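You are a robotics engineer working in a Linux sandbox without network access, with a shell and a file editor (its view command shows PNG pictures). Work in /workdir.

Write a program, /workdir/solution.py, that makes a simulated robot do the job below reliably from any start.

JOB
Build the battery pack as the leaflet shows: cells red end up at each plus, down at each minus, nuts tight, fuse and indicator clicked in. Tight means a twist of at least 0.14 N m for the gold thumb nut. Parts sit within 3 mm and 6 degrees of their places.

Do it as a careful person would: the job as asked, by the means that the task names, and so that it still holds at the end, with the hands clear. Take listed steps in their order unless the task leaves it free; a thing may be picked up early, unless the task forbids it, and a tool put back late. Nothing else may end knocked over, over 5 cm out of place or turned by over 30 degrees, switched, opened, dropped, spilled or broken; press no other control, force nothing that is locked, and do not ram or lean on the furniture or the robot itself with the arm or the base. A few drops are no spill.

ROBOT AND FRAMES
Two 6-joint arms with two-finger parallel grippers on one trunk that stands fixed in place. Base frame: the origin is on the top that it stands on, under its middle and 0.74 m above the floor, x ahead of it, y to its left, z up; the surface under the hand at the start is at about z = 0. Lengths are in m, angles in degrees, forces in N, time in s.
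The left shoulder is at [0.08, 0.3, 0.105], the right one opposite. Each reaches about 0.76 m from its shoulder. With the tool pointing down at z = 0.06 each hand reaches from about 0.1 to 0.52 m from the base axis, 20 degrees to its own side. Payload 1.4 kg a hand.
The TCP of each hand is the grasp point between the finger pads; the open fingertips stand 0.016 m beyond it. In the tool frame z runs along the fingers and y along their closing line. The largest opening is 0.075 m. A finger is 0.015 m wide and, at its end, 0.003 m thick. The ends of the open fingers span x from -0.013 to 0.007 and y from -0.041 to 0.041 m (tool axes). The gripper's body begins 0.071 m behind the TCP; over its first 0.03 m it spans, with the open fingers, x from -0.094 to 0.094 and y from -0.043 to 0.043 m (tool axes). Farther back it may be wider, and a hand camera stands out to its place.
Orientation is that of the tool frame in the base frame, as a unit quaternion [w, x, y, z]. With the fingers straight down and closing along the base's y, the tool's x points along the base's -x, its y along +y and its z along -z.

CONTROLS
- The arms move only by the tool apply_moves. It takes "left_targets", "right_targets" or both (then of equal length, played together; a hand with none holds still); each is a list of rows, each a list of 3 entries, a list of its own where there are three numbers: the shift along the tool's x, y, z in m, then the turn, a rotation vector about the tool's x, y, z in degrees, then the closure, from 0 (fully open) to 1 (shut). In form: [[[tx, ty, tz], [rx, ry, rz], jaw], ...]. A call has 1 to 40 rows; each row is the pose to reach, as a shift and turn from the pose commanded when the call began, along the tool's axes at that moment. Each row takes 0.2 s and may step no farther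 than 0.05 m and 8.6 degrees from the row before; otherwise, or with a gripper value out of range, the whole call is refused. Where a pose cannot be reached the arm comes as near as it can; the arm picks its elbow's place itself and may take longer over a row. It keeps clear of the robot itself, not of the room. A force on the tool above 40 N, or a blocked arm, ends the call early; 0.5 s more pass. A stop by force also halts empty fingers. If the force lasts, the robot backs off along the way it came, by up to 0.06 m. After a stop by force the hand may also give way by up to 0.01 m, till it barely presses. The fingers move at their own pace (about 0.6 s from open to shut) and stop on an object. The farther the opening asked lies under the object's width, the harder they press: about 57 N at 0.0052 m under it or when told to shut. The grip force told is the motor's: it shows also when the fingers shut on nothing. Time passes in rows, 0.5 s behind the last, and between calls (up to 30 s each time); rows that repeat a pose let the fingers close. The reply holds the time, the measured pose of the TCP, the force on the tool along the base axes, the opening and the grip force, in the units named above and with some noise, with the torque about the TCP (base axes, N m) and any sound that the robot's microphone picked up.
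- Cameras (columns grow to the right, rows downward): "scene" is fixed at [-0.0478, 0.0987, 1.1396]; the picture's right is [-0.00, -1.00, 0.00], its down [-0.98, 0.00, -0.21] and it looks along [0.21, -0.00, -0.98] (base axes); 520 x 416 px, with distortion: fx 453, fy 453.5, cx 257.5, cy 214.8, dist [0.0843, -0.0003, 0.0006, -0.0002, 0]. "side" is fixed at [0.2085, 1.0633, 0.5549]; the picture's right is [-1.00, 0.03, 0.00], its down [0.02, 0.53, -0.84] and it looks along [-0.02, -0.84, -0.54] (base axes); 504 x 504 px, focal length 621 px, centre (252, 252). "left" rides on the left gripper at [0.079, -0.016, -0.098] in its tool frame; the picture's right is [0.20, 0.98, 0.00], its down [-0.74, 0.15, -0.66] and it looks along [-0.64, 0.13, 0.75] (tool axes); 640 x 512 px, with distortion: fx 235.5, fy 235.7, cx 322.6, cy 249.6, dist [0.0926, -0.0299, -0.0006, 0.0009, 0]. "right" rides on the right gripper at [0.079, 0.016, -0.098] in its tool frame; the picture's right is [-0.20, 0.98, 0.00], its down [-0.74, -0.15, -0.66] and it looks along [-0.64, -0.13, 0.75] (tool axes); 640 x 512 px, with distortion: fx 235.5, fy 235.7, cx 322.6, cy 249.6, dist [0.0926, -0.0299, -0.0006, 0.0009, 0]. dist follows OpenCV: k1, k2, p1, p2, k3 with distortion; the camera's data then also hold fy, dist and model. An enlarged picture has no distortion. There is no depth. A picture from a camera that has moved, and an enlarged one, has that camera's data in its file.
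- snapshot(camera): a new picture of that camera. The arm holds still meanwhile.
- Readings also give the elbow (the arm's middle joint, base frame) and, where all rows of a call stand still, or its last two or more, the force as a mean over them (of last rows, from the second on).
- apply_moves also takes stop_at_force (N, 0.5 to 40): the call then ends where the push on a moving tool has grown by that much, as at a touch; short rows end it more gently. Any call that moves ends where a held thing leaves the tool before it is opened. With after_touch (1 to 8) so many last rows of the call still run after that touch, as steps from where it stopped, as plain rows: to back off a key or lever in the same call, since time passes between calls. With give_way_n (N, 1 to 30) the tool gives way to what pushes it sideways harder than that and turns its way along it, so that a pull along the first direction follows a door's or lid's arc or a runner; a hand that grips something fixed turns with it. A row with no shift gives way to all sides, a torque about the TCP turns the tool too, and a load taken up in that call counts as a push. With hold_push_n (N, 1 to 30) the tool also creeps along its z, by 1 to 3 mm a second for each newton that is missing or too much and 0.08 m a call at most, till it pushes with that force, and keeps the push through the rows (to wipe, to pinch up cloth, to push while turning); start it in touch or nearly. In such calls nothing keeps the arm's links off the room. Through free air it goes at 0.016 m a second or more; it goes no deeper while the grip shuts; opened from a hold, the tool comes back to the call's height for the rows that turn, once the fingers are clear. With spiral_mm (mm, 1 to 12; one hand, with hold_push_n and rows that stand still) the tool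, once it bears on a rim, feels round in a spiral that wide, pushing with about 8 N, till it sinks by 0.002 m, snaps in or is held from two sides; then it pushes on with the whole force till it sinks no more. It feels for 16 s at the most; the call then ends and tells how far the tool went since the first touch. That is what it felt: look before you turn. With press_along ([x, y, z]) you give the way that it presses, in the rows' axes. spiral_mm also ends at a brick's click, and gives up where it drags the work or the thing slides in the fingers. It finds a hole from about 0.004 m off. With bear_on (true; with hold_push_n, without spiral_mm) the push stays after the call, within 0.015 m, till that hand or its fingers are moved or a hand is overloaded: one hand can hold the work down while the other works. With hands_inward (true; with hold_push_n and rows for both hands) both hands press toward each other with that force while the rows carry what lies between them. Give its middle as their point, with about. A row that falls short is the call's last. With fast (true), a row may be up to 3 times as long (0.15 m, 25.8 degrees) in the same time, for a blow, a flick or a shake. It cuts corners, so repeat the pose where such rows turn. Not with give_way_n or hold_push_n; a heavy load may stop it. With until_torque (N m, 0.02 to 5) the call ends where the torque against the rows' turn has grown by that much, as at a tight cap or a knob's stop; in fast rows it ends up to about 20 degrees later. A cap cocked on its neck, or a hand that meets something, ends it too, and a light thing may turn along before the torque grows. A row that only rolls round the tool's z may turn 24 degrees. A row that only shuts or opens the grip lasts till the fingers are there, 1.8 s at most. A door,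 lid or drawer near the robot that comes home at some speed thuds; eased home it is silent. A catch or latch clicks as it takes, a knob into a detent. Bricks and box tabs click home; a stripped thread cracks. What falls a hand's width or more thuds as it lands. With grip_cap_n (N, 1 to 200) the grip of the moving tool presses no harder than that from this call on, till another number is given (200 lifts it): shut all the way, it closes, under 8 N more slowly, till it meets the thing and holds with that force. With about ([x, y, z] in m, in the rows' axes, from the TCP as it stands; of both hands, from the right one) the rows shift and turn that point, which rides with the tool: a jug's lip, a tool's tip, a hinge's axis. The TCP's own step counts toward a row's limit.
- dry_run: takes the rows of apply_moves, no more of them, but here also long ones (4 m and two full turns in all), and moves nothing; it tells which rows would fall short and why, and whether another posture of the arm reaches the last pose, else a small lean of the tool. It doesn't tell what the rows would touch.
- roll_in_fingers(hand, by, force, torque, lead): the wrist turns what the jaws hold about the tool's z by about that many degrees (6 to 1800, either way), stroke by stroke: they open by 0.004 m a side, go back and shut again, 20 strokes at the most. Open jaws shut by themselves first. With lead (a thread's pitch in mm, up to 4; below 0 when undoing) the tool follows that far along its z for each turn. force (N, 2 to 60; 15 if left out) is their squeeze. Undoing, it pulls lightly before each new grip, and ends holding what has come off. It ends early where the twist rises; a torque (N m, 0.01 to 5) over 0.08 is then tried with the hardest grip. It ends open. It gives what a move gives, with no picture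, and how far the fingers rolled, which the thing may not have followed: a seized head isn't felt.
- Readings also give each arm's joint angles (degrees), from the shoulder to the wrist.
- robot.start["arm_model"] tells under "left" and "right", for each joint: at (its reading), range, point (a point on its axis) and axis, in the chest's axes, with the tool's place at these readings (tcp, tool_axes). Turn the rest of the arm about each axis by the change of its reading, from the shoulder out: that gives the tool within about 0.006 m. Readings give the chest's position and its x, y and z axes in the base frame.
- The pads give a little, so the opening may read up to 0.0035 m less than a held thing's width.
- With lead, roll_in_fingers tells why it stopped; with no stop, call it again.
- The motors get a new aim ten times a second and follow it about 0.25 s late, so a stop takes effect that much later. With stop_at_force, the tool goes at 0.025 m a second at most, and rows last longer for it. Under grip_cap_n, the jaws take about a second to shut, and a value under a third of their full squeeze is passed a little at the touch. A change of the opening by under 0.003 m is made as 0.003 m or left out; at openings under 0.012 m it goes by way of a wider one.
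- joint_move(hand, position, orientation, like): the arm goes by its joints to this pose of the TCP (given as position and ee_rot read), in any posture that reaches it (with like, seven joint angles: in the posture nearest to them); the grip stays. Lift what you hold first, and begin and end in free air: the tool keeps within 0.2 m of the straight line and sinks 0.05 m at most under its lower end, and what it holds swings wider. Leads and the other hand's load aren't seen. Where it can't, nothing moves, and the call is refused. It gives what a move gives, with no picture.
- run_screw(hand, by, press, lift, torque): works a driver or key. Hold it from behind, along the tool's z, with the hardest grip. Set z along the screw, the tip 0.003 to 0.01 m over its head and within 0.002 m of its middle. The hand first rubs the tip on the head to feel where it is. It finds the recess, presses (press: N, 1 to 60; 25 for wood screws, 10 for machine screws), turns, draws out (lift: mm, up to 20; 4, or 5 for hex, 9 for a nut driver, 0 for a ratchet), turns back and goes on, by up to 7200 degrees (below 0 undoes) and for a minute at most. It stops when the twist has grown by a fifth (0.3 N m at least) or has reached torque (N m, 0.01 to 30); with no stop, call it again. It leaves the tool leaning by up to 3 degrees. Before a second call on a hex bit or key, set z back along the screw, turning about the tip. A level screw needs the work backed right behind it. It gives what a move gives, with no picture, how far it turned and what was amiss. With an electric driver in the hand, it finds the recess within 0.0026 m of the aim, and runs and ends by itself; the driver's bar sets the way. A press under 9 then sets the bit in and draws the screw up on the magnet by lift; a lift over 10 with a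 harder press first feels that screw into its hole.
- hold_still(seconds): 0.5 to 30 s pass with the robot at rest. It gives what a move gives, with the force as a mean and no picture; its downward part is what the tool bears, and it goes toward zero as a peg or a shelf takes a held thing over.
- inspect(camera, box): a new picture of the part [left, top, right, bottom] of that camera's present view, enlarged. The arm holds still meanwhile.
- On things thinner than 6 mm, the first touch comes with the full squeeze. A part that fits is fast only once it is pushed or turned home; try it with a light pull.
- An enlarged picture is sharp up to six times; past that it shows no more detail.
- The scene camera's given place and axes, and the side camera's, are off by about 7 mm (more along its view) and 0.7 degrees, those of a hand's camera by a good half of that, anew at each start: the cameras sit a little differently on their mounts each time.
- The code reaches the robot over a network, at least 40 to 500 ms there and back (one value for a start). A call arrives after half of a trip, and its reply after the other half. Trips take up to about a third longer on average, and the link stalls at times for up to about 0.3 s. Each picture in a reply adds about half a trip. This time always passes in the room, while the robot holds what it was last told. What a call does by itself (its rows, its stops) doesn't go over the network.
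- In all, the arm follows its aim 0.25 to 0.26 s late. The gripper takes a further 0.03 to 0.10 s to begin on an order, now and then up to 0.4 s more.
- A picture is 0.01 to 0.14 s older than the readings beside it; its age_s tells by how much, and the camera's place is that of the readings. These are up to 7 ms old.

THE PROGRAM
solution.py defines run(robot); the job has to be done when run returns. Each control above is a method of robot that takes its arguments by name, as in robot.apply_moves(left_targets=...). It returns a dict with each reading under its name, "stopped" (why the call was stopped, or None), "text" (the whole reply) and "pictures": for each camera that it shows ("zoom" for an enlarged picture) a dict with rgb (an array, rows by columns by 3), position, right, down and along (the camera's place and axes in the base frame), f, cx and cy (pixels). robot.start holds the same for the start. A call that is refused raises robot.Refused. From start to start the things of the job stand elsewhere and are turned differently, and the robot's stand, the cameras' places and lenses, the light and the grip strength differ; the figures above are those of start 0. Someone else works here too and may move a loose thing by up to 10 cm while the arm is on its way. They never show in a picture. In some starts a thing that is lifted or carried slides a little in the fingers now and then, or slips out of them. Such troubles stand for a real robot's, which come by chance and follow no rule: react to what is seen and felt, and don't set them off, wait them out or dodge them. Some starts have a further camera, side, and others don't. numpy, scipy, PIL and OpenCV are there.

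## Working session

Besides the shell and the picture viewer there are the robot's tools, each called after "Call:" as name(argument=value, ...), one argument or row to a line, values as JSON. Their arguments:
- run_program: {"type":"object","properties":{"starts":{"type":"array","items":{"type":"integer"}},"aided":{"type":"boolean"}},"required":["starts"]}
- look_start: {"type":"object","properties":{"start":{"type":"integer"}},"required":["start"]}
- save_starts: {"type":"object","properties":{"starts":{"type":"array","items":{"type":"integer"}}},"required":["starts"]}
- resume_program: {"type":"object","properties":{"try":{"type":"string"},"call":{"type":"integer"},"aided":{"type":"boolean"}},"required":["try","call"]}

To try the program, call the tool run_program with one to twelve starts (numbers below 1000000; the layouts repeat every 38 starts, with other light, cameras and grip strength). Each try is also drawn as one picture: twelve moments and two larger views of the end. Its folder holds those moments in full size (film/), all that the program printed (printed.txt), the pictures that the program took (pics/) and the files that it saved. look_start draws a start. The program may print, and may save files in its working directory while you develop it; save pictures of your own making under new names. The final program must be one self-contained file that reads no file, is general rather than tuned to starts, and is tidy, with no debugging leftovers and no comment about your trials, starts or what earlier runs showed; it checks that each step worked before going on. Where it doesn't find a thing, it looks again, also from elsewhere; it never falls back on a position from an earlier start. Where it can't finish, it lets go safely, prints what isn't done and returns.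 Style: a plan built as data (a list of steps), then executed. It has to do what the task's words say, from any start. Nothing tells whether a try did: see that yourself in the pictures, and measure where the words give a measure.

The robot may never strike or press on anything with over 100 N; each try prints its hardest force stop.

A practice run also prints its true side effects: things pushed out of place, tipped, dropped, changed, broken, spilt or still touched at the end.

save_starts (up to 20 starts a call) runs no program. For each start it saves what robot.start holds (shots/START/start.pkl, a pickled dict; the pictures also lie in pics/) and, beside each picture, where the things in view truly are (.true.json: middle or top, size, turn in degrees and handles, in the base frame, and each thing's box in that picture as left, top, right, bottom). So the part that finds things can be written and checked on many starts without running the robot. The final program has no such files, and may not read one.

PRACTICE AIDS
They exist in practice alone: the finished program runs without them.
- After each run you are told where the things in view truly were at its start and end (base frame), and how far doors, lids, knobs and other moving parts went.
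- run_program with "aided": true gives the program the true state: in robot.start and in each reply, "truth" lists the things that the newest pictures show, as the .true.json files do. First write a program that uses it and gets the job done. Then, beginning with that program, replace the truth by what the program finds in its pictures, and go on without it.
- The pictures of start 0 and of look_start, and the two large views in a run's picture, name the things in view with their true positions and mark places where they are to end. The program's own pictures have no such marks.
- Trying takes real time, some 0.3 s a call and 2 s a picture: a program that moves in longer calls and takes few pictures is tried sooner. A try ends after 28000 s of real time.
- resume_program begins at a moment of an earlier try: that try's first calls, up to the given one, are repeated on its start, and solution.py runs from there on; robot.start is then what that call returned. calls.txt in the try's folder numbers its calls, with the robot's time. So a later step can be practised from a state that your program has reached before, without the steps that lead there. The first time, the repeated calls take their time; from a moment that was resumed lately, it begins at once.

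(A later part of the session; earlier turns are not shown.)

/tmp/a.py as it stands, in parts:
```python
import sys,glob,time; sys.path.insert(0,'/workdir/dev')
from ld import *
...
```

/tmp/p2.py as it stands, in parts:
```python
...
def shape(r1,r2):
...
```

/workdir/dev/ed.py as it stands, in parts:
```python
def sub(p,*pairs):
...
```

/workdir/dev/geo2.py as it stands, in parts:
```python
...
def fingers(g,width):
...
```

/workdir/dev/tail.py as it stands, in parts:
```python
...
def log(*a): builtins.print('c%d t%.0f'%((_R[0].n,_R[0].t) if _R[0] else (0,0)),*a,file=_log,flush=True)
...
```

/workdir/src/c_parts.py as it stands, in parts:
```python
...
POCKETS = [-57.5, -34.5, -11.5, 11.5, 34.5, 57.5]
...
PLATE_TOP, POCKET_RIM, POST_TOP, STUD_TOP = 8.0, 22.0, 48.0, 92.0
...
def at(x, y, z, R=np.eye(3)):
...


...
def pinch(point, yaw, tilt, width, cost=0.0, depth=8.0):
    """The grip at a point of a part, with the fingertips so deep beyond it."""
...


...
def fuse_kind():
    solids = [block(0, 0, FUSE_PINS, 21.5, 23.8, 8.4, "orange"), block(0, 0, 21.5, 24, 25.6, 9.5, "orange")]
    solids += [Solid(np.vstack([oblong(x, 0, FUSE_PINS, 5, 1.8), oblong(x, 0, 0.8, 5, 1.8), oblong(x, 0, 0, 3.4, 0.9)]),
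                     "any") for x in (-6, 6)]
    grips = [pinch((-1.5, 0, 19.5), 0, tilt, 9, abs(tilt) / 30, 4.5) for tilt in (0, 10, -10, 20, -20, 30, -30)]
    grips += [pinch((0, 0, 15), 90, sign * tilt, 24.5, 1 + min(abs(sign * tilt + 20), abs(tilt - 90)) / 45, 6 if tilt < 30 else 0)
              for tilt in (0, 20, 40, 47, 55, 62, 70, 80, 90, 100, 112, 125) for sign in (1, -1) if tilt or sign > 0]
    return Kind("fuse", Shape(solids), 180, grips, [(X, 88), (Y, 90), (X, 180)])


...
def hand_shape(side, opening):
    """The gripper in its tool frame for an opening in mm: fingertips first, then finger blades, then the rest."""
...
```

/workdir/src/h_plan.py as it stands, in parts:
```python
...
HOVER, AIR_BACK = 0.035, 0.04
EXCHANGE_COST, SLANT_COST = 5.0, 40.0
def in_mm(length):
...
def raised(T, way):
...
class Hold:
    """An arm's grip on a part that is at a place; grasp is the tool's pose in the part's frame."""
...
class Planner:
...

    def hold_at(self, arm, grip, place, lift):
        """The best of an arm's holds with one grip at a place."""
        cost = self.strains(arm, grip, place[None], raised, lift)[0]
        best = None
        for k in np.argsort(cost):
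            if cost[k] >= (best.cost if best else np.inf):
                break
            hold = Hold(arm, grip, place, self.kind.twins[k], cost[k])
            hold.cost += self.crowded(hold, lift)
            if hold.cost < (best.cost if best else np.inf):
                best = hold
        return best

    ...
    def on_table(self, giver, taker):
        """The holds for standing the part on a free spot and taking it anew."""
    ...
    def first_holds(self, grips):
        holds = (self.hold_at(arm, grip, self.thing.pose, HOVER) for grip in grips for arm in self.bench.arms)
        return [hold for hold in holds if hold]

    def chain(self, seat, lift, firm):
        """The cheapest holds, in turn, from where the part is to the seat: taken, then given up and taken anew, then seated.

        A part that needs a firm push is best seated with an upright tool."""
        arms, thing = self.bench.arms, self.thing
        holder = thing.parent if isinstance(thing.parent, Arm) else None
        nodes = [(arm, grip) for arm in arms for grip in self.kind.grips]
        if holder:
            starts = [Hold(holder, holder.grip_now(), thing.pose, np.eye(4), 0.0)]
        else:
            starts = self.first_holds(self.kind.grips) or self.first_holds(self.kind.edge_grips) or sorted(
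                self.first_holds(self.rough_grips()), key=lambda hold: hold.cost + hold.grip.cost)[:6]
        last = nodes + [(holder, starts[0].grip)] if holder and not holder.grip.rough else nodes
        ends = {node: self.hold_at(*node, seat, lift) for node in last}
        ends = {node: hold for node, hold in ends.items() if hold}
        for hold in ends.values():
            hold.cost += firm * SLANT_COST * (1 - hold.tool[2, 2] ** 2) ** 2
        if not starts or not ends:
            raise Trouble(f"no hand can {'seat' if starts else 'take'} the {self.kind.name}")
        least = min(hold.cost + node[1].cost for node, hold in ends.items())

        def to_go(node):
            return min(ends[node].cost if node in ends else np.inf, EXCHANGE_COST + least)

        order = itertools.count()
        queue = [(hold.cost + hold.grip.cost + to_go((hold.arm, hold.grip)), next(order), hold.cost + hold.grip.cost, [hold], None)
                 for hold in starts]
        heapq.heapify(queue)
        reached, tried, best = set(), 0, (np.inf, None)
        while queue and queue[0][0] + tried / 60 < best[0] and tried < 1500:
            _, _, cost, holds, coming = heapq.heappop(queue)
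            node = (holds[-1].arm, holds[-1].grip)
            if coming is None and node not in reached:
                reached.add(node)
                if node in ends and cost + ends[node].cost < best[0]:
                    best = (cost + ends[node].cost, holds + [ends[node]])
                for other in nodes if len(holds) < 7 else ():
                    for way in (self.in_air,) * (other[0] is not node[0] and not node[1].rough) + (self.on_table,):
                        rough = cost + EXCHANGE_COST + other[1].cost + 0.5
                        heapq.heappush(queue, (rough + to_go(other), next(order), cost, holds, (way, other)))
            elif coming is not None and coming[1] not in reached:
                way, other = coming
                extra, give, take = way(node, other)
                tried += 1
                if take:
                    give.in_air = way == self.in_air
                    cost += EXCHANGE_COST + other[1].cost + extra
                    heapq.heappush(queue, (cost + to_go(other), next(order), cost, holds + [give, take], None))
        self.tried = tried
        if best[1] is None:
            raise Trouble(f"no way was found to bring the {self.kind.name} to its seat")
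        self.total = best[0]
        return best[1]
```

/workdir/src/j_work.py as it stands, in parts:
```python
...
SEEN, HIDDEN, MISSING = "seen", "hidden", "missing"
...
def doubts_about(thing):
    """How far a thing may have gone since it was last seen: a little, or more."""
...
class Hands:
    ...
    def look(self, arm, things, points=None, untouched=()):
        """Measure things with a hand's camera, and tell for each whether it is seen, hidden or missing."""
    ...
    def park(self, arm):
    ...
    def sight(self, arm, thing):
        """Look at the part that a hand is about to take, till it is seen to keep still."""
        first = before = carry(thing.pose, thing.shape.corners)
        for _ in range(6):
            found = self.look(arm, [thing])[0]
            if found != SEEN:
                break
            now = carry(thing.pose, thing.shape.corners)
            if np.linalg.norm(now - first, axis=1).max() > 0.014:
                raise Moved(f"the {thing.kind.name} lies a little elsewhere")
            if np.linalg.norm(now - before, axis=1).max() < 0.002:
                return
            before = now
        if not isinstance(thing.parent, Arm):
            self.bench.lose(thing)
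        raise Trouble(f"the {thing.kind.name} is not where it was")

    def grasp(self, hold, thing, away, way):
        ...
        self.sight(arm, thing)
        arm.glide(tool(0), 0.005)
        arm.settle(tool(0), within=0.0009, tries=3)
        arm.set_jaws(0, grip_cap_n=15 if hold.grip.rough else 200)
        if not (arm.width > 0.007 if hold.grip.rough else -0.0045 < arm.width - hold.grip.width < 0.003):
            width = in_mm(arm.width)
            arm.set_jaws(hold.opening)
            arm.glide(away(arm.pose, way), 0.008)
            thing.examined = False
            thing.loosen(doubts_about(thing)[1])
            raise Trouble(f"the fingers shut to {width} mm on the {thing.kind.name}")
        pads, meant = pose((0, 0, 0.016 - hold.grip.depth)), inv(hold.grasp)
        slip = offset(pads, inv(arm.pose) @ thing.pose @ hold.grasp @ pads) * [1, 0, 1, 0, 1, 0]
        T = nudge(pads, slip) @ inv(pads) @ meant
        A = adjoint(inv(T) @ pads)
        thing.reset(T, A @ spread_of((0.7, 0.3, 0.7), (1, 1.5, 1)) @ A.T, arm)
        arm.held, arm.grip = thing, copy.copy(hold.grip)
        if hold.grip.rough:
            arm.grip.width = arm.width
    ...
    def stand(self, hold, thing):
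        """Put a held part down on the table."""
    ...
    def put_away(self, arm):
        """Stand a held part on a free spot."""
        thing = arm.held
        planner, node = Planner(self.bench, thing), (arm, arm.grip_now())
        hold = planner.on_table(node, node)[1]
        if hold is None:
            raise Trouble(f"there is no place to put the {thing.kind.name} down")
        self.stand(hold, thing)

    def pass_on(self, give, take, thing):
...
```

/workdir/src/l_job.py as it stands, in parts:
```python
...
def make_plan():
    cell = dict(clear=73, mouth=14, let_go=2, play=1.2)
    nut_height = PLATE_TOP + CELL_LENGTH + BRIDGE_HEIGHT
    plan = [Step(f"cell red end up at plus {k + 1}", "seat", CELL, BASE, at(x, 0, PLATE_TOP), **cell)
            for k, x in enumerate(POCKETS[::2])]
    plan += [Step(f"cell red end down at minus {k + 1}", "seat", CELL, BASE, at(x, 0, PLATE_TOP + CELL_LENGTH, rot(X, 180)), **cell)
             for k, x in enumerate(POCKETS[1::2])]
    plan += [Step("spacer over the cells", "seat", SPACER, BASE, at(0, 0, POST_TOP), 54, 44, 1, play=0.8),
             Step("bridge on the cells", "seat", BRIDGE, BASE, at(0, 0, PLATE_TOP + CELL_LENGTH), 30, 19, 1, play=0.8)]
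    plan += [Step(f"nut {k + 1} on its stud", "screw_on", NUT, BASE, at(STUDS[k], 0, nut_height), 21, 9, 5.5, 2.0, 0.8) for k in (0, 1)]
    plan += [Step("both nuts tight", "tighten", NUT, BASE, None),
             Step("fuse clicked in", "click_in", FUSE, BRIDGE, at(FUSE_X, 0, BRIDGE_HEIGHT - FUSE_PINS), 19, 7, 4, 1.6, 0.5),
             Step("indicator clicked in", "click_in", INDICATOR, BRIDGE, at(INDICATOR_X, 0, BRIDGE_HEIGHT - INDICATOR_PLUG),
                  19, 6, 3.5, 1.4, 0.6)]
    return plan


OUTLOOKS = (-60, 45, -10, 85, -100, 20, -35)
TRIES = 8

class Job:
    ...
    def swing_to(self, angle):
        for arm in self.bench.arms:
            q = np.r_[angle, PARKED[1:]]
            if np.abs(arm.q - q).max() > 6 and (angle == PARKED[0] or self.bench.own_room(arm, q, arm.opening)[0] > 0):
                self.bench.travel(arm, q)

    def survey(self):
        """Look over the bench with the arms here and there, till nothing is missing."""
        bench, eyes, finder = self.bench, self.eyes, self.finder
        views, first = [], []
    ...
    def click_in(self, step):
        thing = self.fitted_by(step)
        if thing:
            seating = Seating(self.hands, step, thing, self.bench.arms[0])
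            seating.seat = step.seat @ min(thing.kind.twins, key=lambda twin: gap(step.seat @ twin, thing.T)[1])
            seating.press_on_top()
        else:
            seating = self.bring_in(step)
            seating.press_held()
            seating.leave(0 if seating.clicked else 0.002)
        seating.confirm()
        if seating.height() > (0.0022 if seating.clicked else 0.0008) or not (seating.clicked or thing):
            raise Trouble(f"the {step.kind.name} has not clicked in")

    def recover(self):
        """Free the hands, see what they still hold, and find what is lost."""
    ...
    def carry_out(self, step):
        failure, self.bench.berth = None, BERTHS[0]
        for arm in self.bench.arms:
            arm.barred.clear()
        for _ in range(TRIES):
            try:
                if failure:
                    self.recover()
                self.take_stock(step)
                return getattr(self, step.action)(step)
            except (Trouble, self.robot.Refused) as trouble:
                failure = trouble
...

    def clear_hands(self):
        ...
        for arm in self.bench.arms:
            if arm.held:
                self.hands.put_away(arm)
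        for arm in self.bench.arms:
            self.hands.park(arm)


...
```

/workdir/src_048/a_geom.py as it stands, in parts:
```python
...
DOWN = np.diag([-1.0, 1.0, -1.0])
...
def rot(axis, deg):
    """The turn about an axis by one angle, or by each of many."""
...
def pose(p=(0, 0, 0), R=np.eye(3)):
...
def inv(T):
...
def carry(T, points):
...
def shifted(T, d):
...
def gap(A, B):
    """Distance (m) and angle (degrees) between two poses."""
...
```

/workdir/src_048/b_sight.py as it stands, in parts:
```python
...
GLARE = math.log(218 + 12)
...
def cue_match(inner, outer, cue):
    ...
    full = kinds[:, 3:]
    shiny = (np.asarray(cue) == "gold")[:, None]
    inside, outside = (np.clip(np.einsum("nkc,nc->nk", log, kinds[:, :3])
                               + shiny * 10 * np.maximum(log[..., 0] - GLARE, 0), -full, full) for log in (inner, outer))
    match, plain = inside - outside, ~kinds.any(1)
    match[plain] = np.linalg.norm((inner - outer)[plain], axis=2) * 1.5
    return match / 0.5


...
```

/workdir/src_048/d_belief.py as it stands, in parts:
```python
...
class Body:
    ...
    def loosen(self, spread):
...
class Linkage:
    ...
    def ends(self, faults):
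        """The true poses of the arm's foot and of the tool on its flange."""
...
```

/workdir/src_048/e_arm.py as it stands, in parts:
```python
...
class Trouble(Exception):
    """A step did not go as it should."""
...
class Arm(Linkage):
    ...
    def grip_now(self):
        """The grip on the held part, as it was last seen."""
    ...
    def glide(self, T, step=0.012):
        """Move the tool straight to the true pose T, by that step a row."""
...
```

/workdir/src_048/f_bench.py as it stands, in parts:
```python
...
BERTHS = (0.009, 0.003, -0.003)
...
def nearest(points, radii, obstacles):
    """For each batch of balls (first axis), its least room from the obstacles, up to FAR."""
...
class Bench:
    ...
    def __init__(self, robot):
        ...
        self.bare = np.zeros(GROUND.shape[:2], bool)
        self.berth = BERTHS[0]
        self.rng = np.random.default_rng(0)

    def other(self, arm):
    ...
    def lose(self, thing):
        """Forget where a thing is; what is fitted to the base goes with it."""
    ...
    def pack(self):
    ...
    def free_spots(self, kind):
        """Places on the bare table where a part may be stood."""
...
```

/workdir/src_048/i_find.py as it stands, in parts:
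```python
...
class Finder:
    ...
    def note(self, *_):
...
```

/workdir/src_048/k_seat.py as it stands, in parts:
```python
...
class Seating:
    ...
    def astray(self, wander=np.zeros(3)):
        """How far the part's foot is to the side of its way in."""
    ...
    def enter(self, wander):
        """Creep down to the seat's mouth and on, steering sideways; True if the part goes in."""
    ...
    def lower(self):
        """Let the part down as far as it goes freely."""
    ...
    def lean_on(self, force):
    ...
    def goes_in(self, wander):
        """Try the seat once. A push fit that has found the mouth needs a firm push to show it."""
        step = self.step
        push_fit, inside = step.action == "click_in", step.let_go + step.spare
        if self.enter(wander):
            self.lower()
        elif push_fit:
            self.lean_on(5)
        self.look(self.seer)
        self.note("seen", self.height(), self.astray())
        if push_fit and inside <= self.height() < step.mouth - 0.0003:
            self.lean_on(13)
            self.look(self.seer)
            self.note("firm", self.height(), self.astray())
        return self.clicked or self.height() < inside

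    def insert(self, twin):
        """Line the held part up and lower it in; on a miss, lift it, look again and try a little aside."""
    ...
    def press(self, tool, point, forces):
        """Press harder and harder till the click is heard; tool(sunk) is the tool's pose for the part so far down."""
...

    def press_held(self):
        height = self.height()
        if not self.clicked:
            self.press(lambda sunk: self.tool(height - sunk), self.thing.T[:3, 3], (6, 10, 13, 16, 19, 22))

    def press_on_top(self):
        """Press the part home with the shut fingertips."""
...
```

View /workdir/view/m.png

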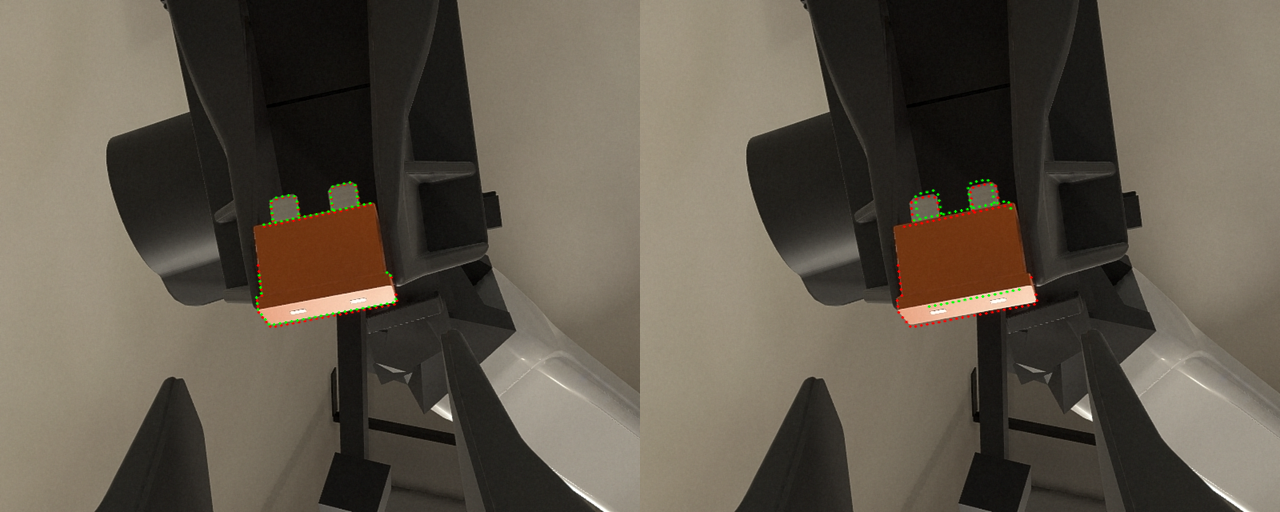

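```bash
cd /workdir && cat > /tmp/e.py <<'E'
import sys; sys.path.insert(0,'/workdir/dev')
from ed import sub
sub('src/b_sight.py','''    shiny = (np.asarray(cue) == "gold")[:, None]
    inside, outside = (np.clip(np.einsum("nkc,nc->nk", log, kinds[:, :3])
                               + shiny * 10 * np.maximum(log[..., 0] - GLARE, 0), -full, full) for log in (inner, outer))
    match, plain = inside - outside, ~kinds.any(1)
''','''    gold, orange = ((np.asarray(cue) == name)[:, None] for name in ("gold", "orange"))

    def value(log):
        tint = np.einsum("nkc,nc->nk", log, kinds[:, :3])
        shine = gold + orange * np.clip(5 * tint - 0.75, 0, 1)
        return np.clip(tint + shine * 10 * np.maximum(log[..., 0] - GLARE, 0), -full, full)

    match, plain = value(inner) - value(outer), ~kinds.any(1)
''')
sub('src/c_parts.py','''    grips = [pinch((-1.5, 0, 19.5), 0, tilt, 9, abs(tilt) / 30, 4.5) for tilt in (0, 10, -10, 20, -20, 30, -30)]
    grips += [pinch((0, 0, 15), 90, sign * tilt, 24.5, 1 + min(abs(sign * tilt + 20), abs(tilt - 90)) / 45, 6 if tilt < 30 else 0)
              for tilt in (0, 20, 40, 47, 55, 62, 70, 80, 90, 100, 112, 125) for sign in (1, -1) if tilt or sign > 0]
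''','''    grips = [pinch((-1, 0, 20), 0, tilt, 9.2, abs(tilt) / 30, 4.2) for tilt in (0, 10, -10, 20, -20, 30, -30)]
    grips += [pinch((0, 0, 15 if abs(tilt) < 75 else 13), 90, tilt, 24.5, 1 + min(abs(tilt + 20), abs(abs(tilt) - 90)) / 45,
                    6 if abs(tilt) < 30 else 0)
              for size in (0, 20, 40, 47, 55, 62, 70, 80, 90, 100, 112, 125) for tilt in sorted({size, -size})]
''')
sub('src/f_bench.py','''        self.berth = BERTHS[0]
''','''        self.berth, self.misgivings = BERTHS[0], []
''')
sub('src/h_plan.py','''    def hold_at(self, arm, grip, place, lift):
''','''    def blinkered(self, hold):
        """Whether something stands between the hand's camera and the part as the hand comes down on it."""
        eye, middle = (raised(hold.tool, 0.02) @ hold.arm.camera.T)[:3, 3], carry(hold.place, self.kind.shape.middle)
        ray = np.linspace(middle, eye, 24)[None, 4:]
        return nearest(ray, np.zeros(1), [(thing.shape, thing.pose) for thing in self.bench.pack()])[0] < 0.003

    def misgiving(self, arm, grip):
        """The cost of a grip, which grows each time that one like it has let the arm down."""
        def alike(other):
            return abs(other.width - grip.width) < 0.004 and min(gap(twin @ other.T, grip.T)[1] for twin in self.kind.twins) < 25

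        return grip.cost + 2.5 * sum(each is arm and alike(other) for each, other in self.bench.misgivings)

    def hold_at(self, arm, grip, place, lift):
''','''        holds = (self.hold_at(arm, grip, self.thing.pose, HOVER) for grip in grips for arm in self.bench.arms)
        return [hold for hold in holds if hold]
''','''        holds = list(filter(None, (self.hold_at(arm, grip, self.thing.pose, HOVER) for grip in grips for arm in self.bench.arms)))
        for hold in holds:
            hold.cost += self.misgiving(hold.arm, hold.grip) + 4 * self.blinkered(hold)
        return holds

    def letting_go(self, arm, grip):
        """A hold in which the part, or the fingers, just touch a free spot, however it will lie."""
        rng, spots = self.bench.rng, self.bench.free_spots(self.kind)
        for tilt, spot in itertools.product((0, 30, -30, 60, -60), rng.permutation(spots)[:40]):
            tool = pose((0, 0, 0), rot(Z, rng.uniform(0, 360)) @ rot(Y, tilt) @ DOWN)
            points = np.vstack([carry(inv(grip.T), self.kind.shape.corners), hand_shape(arm.side, in_mm(grip.width)).solids[0].corners])
            hold = self.hold_at(arm, grip, shifted(tool, np.r_[spot, -carry(tool, points)[:, 2].min()]) @ inv(grip.T), HOVER)
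            if hold:
                return hold
        raise Trouble(f"there is no place to put the {self.kind.name} down")
''','''key=lambda hold: hold.cost + hold.grip.cost)[:6]''','''key=lambda hold: hold.cost)[:6]''',
'''        for hold in ends.values():
            hold.cost += firm * SLANT_COST * (1 - hold.tool[2, 2] ** 2) ** 2
''','''        costs = {node: self.misgiving(*node) for node in last}
        for hold in ends.values():
            hold.cost += firm * SLANT_COST * (1 - hold.tool[2, 2] ** 2) ** 2
''','''        least = min(hold.cost + node[1].cost for node, hold in ends.items())
''','''        least = min(hold.cost + costs[node] for node, hold in ends.items())
''','''        queue = [(hold.cost + hold.grip.cost + to_go((hold.arm, hold.grip)), next(order), hold.cost + hold.grip.cost, [hold], None)
                 for hold in starts]
''','''        queue = [(hold.cost + to_go((hold.arm, hold.grip)), next(order), hold.cost, [hold], None) for hold in starts]
''','rough = cost + EXCHANGE_COST + other[1].cost + 0.5','rough = cost + EXCHANGE_COST + costs[other] + 0.5',
'cost += EXCHANGE_COST + other[1].cost + extra','cost += EXCHANGE_COST + costs[other] + extra',
'''starts = [Hold(holder, holder.grip_now(), thing.pose, np.eye(4), 0.0)]''','''grip = holder.grip_now()
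            starts = [Hold(holder, grip, thing.pose, np.eye(4), grip.cost)]''')
sub('src/j_work.py','''        """Look at the part that a hand is about to take, till it is seen to keep still."""
        first = before = carry(thing.pose, thing.shape.corners)
        for _ in range(6):
            found = self.look(arm, [thing])[0]
            if found != SEEN:
                break
''','''        """Look at the part that a hand is about to take, till it is seen to keep still; a hidden one is left to the fingers."""
        first = before = carry(thing.pose, thing.shape.corners)
        held = isinstance(thing.parent, Arm)
        for _ in range(6):
            found = self.look(arm, [thing], untouched=[thing] * held)[0]
            if found == HIDDEN or found == MISSING and held:
                return
            if found == MISSING:
                break
''','''        if not isinstance(thing.parent, Arm):
            self.bench.lose(thing)
        raise Trouble(f"the {thing.kind.name} is not where it was")
''','''        if not held:
            self.bench.lose(thing)
        raise Trouble(f"the {thing.kind.name} is not where it was")
''','''            thing.examined = False
            thing.loosen(doubts_about(thing)[1])
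''','''            self.bench.misgivings.append((arm, hold.grip))
            thing.examined = False
            thing.loosen(doubts_about(thing)[1])
''','''        hold = planner.on_table(node, node)[1]
        if hold is None:
            raise Trouble(f"there is no place to put the {thing.kind.name} down")
        self.stand(hold, thing)
''','''        self.stand(planner.on_table(node, node)[1] or planner.letting_go(*node), thing)
''')
sub('src/k_seat.py','''        """Try the seat once. A push fit that has found the mouth needs a firm push to show it."""
        step = self.step
        push_fit, inside = step.action == "click_in", step.let_go + step.spare
        if self.enter(wander):
            self.lower()
        elif push_fit:
            self.lean_on(5)
        self.look(self.seer)
        self.note("seen", self.height(), self.astray())
        if push_fit and inside <= self.height() < step.mouth - 0.0003:
            self.lean_on(13)
            self.look(self.seer)
            self.note("firm", self.height(), self.astray())
        return self.clicked or self.height() < inside
''','''        """Try the seat once. A push fit that has found the mouth is pressed, since only that shows whether it goes in."""
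        step = self.step
        if self.enter(wander):
            self.lower()
        elif step.firm:
            self.lean_on(5)
        self.look(self.seer)
        self.note("seen", self.height(), self.astray())
        if step.firm and not self.clicked and self.height() < step.mouth - 0.0002:
            height = self.height()
            self.press(lambda sunk: self.tool(height - sunk), self.thing.T[:3, 3], (6, 10, 13, 16, 19, 22))
            if not self.clicked and self.look(self.seer) == MISSING:
                raise Trouble(f"the {self.thing.kind.name} has turned in the fingers")
            self.note("firm", self.height(), self.astray())
        return self.clicked or self.height() < step.let_go + step.spare
''','''    def press_held(self):
        height = self.height()
        if not self.clicked:
            self.press(lambda sunk: self.tool(height - sunk), self.thing.T[:3, 3], (6, 10, 13, 16, 19, 22))

''','','''            if arm.held:
                arm.glide(raised(arm.pose, step.clear - self.height()), 0.005)
''','''            if arm.held:
                self.bench.misgivings.append((arm, arm.grip_now()))
                arm.glide(raised(arm.pose, step.clear - self.height()), 0.005)
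''')
sub('src/l_job.py','''            seating.press_held()
''','','19, 7, 4, 1.6, 0.5),','19, 7, 3.5, 0.3, 0.5),','19, 6, 3.5, 1.4, 0.6)]','19, 6, 3.5, 0.3, 0.6)]',
'TRIES = 8','TRIES = 12',
'''        failure, self.bench.berth = None, BERTHS[0]
        for arm in self.bench.arms:
            arm.barred.clear()
        for _ in range(TRIES):
            try:
                if failure:
                    self.recover()
''','''        """Try a step till it is done; a part that keeps failing in the hand is put down and taken anew."""
        failure, self.bench.berth, self.bench.misgivings, in_hand = None, BERTHS[0], [], 0
        for arm in self.bench.arms:
            arm.barred.clear()
        for _ in range(TRIES):
            try:
                if failure:
                    self.recover()
                    holders = [arm for arm in self.bench.arms if arm.held]
                    in_hand = in_hand + (not isinstance(failure, Moved)) if holders else 0
                    if in_hand > 2:
                        self.hands.put_away(holders[0])
''','''        for arm in self.bench.arms:
            if arm.held:
                self.hands.put_away(arm)
        for arm in self.bench.arms:
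            self.hands.park(arm)
''','''        try:
            for arm in self.bench.arms:
                if arm.held:
                    self.hands.put_away(arm)
        finally:
            for arm in self.bench.arms:
                self.hands.park(arm)
''')
E
python3 /tmp/e.py && cat > /tmp/short.py <<'E'
_plan=make_plan
def make_plan():
    p=_plan()
    p[2].seat=at(POCKETS[5],0,PLATE_TOP)
    return [p[0],p[2],p[7],p[11],p[12]]
E
python3 dev/build.py dev /tmp/short.py && cp /tmp/short.py dev/short.py; cat src/i_find.py; OMP_NUM_THREADS=1 python3 /tmp/a.py
```

```text
3009 lines
from h_plan import *

# ------------------------------------------------------- finding the things

HUES = {"red": (-14, 11), "orange": (11, 33), "yellow": (33, 70), "blue": (198, 245)}
WORK_RADIUS = 0.53
REST_HEIGHT, REST_SPAN, IN_TRAY, IN_HOLDER = 0.016, 0.07, 0.004, 0.003
FIXTURES = (LEAFLET, TRAY, HOLDER, REST)

# What is looked for: the kind, how many, and the spots that give it away (colour, place on it in mm, area in mm2).
INVENTORY = [
    (LEAFLET, 1, [("orange", on_leaflet([66, 44, 0]), 40, 700), ("red", on_leaflet([40.5, 44.5, 0]), 60, 900)]),
    (BASE, 1, [("dark", (0, 0, 12), 5000, 22000), ("red", (-88, -22, 15), 60, 700)]),
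    (BRIDGE, 1, [("red", (-64, 0, 8), 150, 1200)]),
    (SPACER, 1, [("yellow", (0, 0, 6), 1200, 9000)]),
    (TRAY, 1, [("bright", (0, 0, 16), 3000, 18000)] + [("red", (x, 27, 63), 60, 700) for x in (-52, 0, 52)]),
    (CELL, 6, [("red", (0, 0, 60), 50, 800)]),
    (INDICATOR, 1, [("blue", (0, 0, 13), 100, 1500)]),
    (FUSE, 1, [("orange", (0, 0, 15.5), 60, 800)]),
    (HOLDER, 1, [("dark", (0, 0, 8), 1200, 6000)]),
    (NUT, 2, [("yellow", (0, 0, 9), 30, 700), ("bright", (0, 0, 13), 60, 600), ("dark", (0, 0, 13), 8, 150)]),
]


def tints(view):
    """The picture's hue, saturation and value, with the table's colour taken as white."""
    uv = np.mgrid[:view.size[0]:8, :view.size[1]:8].reshape(2, -1).T
    places = view.at_height(uv, 0.0)
    column, row = uv[(places[:, 0] > 0.08) & (places[:, 0] < 0.45) & (np.abs(places[:, 1]) < 1)].T
    table = np.median(view.smooth[row, column], 0) if len(row) else view.smooth.mean((0, 1))
    return np.moveaxis(cv2.cvtColor(view.smooth / np.maximum(table, 1), cv2.COLOR_RGB2HSV), 2, 0)


def spots_in(view):
    """For each colour, the middles of its patches and their areas (square radians)."""
    hue, saturation, value = tints(view)
    level = value / np.maximum(cv2.resize(ndimage.median_filter(value[::16, ::16], 21), value.shape[::-1]), 0.01)
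    masks = {name: ((hue - low) % 360 < high - low) & (saturation > 0.3) & (value > 0.15) for name, (low, high) in HUES.items()}
    masks.update(dark=(level < 0.6) & (saturation < 0.5), bright=level > 1.12)
    spots = {}
    for name, mask in masks.items():
        mask = cv2.morphologyEx(mask.astype(np.uint8), cv2.MORPH_OPEN, np.ones((3, 3)))
        _, _, stats, middles = cv2.connectedComponentsWithStats(mask)
        spots[name] = (middles[1:], stats[1:, cv2.CC_STAT_AREA] / view.f.prod())
    return spots


def on_ground(view, mask):
    """For each cell of the ground, whether it lies in a mask of the view or outside the picture."""
    uv = view.project(GROUND.reshape(-1, 3)).reshape(*GROUND.shape[:2], 2)
    size = max(round(view.f[0] / 180), 1)
    return (sample(cv2.blur(mask.astype(np.float32), (size, size)), uv) > 0.3) | ~view.within(uv, size + 3)


def unlike_table(view):
    """The pixels that show anything but bare table."""
    _, saturation, value = tints(view)
    log = np.log(value + 0.05)
    return (saturation > 0.22) | (np.abs(log) > 0.7) | (cv2.morphologyEx(log, cv2.MORPH_GRADIENT, np.ones((5, 5))) > 0.22)


def lying_spread(kind, T, shift, yaw, disturbed, on_table=False):
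    """How a thing on the bench may be off a pose: by a shift (mm) and a yaw (degrees), and a little in its lie."""
    rise, lean = {LEAFLET: (4.0, 1.5), FUSE: (1.5, 4.0), INDICATOR: (2.0, 5.0), CELL: (1.0, 0.3)}.get(kind, (0.5, 0.3))
    if disturbed and kind.grips:
        rise, lean = (0.5, 2.0) if on_table else (3.0, max(lean, 3.0))
    upright = kind.round and abs(T[2, 2]) > 0.9
    return spread_of((shift, shift, rise), (lean, lean, 0.01 if upright else yaw), T[:3, :3])


class Sighting:
    """A fit in a view, the share of the outline that was in sight, and how unusual that way of lying is."""

    def __init__(self, view, fit, share, oddity):
        self.view, self.fit = view, fit
        self.merit = fit.score * min(share / 0.7, 1) - oddity


class Finder:
    """Finds things in wide views by their colours and outlines."""

    def __init__(self, bench, eyes):
        self.bench, self.eyes = bench, eyes
        self.disturbed, self.mirages = False, []

    def arms_in(self, name):
        return [(shape, T, grow if name in CAMERA_MOUNTS else 0.012) for shape, T, grow in self.eyes.arm_hiders(self.bench.arms, name)]

    def prepared(self, view):
        view.arms, view.spots = self.arms_in(view.name), spots_in(view)
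        return view

    def wanting(self, kind, count):
        return count - len(self.bench.all_of(kind))

    def missing(self):
        return [kind for kind, count, _ in INVENTORY if self.wanting(kind, count)]

    def hiders(self, view, thing=None):
        found = [(other.shape, other.pose, 0.001) for other in self.bench.things if other is not thing] + view.arms
        return [(shape, inv(view.pose) @ T, grow) for shape, T, grow in found]

    def over(self, kind, point):
        """Whether a point is above a fixture."""
        return any((np.abs(carry(inv(fixture.pose), point))[:2] < fixture.shape.half[:2]).all() for fixture in self.bench.all_of(kind))

    def lies(self, kind):
        """The ways in which a kind of thing may lie, the usual ones first, and how odd each is.

        A nut that lies collar up also looks much like an upright one, but not the other way round."""
        usual = [pose()] if kind in FIXTURES + (BASE,) else kind.rests[:1] + [pose(IN_HOLDER * Z)] * (kind is FUSE)
        return [(lie, 0.0) for lie in usual] + [(lie, -0.12 if kind is NUT and lie[2, 2] < -0.9 else 0.04)
                                                 for lie in kind.rests[1:] if self.disturbed]

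    def perch(self, kind, T):
        """The height of what a thing at the pose T stands on."""
        if kind in (SPACER, BRIDGE):
            return REST_HEIGHT if self.over(REST, T[:3, 3]) or not self.bench.all_of(REST) else 0.0
        return IN_TRAY if kind is CELL and T[2, 2] > 0.9 and self.over(TRAY, T[:3, 3]) else 0.0

    def guesses(self, view, kind, point, uv):
        """Poses that put a point of a thing at a pixel, with their spreads and oddities."""
        step = min(math.degrees(0.016 / kind.shape.radius), 30)
        A = adjoint(pose(point * (X if kind is LEAFLET else 1)))
        for lie, oddity in self.lies(kind):
            upright = kind.round and abs(lie[2, 2]) > 0.9
            whole = 180 if len(kind.twins) == 2 and abs(lie[2, 2]) > 0.9 and not point[:2].any() else 360
            for yaw in (-98, -90, -82) if kind is LEAFLET else (0,) if upright else np.arange(0, whole, step):
                T = spin(Z, yaw) @ lie
                for _ in range(2):
                    T = raised(T, lie[2, 3] + self.perch(kind, T) - T[2, 3])
                    T = shifted(T, view.at_height(uv, carry(T, point)[2])[0] - carry(T, point))
                spread = lying_spread(kind, T, 2 + 30 * min(kind.shape.radius, 0.1), max(step / 3, 3), self.disturbed)
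                yield T, A @ spread @ A.T, oddity

    def looks_of(self, kind):
        """A kind's shape; for the base, with what has been fitted to it."""
        return next((joined(thing, riders) for thing, riders in self.bench.lost.items() if thing.kind is kind), kind.shape)

    def unclaimed(self, eye, places):
        """Which places have no known part at them or before them, and no leaflet behind them."""
        free, far = np.ones(len(places), bool), np.linalg.norm(places - eye, axis=1)
        for thing in self.bench.things:
            back = inv(thing.pose)
            for solid in () if thing.kind in FIXTURES[1:] else thing.shape.solids:
                hit, first = solid.crossing(carry(back, eye), carry(back, places), 0.001)
                free &= ~(hit & ((first < 1 + 0.015 / far) | (thing.kind is LEAFLET)))
        return free

    def sightings(self, view, kind, clue, count):
        """Fits of a kind of thing at those spots of a view that suit it best."""
        colour, point, least, most = clue
        point, (middles, areas) = np.array(point) * MM, view.spots[colour]
        places = view.at_height(middles, point[2])
        far = np.linalg.norm(places - view.pose[:3, 3], axis=1)
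        sizes = areas * far ** 2 / MM ** 2
        squarely = (places - view.pose[:3, 3]) @ view.pose[:3, 2] / far
        likely = (sizes > least) & (sizes * squarely ** 3 < most) & self.unclaimed(view.pose[:3, 3], places)
        likely &= (places[:, 0] > -0.02) & (places[:, 0] < 0.7)
        for base in self.bench.all_of(BASE):
            likely &= np.linalg.norm(places - base.pose[:3, 3], axis=1) < WORK_RADIUS
        shape, options = self.looks_of(kind), []
        for k in np.flatnonzero(likely):
            part = view.around(middles[k], (2 * kind.shape.radius + 0.02) * view.f[0] / far[k] + 10)
            trials = {}
            for T, spread, oddity in self.guesses(view, kind, point, middles[k]):
                fitter = Fitter(part, shape, inv(view.pose) @ T, spread)
                trials.setdefault(round(T[2, 2], 1), []).append((fitter.scatter(fitter.guess, 1.0, 120)[1].max(), oddity, fitter))
            options += [trial for group in trials.values() for trial in sorted(group, key=lambda trial: -trial[0])[:3]]
        hiders, found = self.hiders(view), []
        for _, oddity, fitter in sorted(options, key=lambda option: -option[0])[:(3 * count + 4) * (1 + self.disturbed)]:
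            fit = fit_shape(fitter.view, shape, fitter.guess, 2 * fitter.spread, hiders)
            oddity += 0.15 * sum(seen is kind and gap(T, view.pose @ fit.T)[0] < 0.025 for seen, T in self.mirages)
            found.append(Sighting(view, fit, fit.count / max(len(outlines(fitter.view, shape, fit.T)[0]), 1), oddity))
        return found

    def clashes(self, kind, T):
        """Whether a thing at that pose would be inside another."""
        inside = carry(T, kind.shape.middle + 0.3 * (kind.shape.corners - kind.shape.middle))
        return any(other.shape.distance(carry(inv(other.pose), inside), FAR).min() < -0.002 for other in self.bench.things)

    def take_in(self, kind, view, fit):
        """Add a thing that was found; a part that has nothing else to rest on rests on the table."""
        T = view.pose @ fit.T
        corners = carry(T, kind.shape.corners)
        alone = nearest(corners[None], np.zeros(1), [(other.shape, other.pose) for other in self.bench.things])[0] > 0.006
        on_table = self.disturbed and bool(kind.grips) and corners[:, 2].min() < (0.006 if alone else 0)
        T = raised(T, -corners[:, 2].min() * on_table)
        thing = self.bench.add(kind, T, lying_spread(kind, T, 40, 20, self.disturbed, on_table))
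        self.eyes.learn(view, thing, tempered(fit, kind.shape))
        thing.examined = not self.disturbed and kind not in (FUSE, INDICATOR)
        return thing

    def search(self, views):
        """Look in the views for all that is still wanting; gives what was found."""
        new = []
        for kind, count, clues in INVENTORY:
            for clue in clues:
                if not self.wanting(kind, count):
                    break
                for view in views:
                    view.pose = self.eyes.cameras[view.name].pose
                found = [sighting for view in views for sighting in self.sightings(view, kind, clue, self.wanting(kind, count))]
                found.sort(key=lambda sighting: -sighting.merit)
                self.note(kind, clue, found)
                for sighting in found:
                    enough = GOOD_FIT if kind in (SPACER, TRAY, LEAFLET) else SURE_FIT
                    if (self.wanting(kind, count) and min(sighting.merit, sighting.fit.score) > enough
                            and not self.clashes(kind, sighting.view.pose @ sighting.fit.T)):
                        new.append(self.take_in(kind, sighting.view, sighting.fit))
            if kind is BASE and self.wanting(kind, count):
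                break
        self.place_rest()
        return new

    def place_rest(self):
        """The rest is known from the two frames that lie on it."""
        frames = self.bench.all_of(SPACER) + self.bench.all_of(BRIDGE)
        if len(frames) == 2 and not self.bench.all_of(REST):
            spacer, bridge = frames
            side = np.sign((inv(bridge.pose) @ spacer.pose)[1, 3])
            rest = self.bench.add(REST, pose((0, side * REST_SPAN / 2, -REST_HEIGHT)), spread_of((1.5, 1.5, 0.3), 0.3))
            rest.parent = bridge
            rest.attach(None)

    def map_clutter(self, views):
        """Mark as out of bounds whatever else stands on the bench, and what could not be seen."""
        bench, shape = self.bench, GROUND.shape[:2]
        away = np.ones(shape, bool)
        cells = (corners_of([thing for thing in bench.things if thing.kind is not LEAFLET]) - GROUND[0, 0])[:, :2] / GRID
        away[tuple(np.clip(np.rint(cells), 0, np.array(shape) - 1).astype(int).T)] = False
        apart = ndimage.distance_transform_edt(away) * GRID
        odd, shaded, known = np.ones(shape, bool), np.ones(shape, bool), np.zeros(shape, bool)
        for view in views:
            view.pose = self.eyes.cameras[view.name].pose
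            arms = view.covered(view.arms + [(POLE, pose(), 0.02)])
            outside = on_ground(view, np.zeros_like(arms))
            odd &= on_ground(view, unlike_table(view) | arms)
            shaded &= on_ground(view, arms) & ~outside
            known |= on_ground(view, view.covered([(thing.shape, thing.pose, 0.012) for thing in bench.things])) & ~outside
        bench.bare = (~odd | known) & (apart < 0.2)
        odd &= ~known & (apart > 0.08) & (GROUND[..., 0] > 0.1)
        for arm in bench.arms:
            odd &= np.linalg.norm(GROUND - arm.chain.foot, axis=2) > 0.15
        labels = ndimage.label(odd & ~shaded | ndimage.binary_closing(odd & ~shaded, iterations=2))[0]
        areas = np.bincount(labels.ravel())[labels] * GRID ** 2
        heights = np.where((labels > 0) & (areas > 2.5e-4), np.minimum(0.6 * np.sqrt(areas) + 0.01, 0.1), 0.04 * (odd & shaded))
        bench.clutter = Terrain(np.maximum(heights, backdrop(0.52) * (apart > 0.1)))

    def note(self, *_):
        pass
own 1.0
spread [0.64 0.95 0.69 1.13 0.66 1.93]
0 0.953254034186166 93 [-0.17 -0.58  0.81] 0.9448262176717954 0.8679776605000481
1 0.944487211279558 88 [-0.2  -0.72  1.46] 0.9093047604671329 0.8755746050033689
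[246 201 174] [111  53  20] [113 104  88]
```

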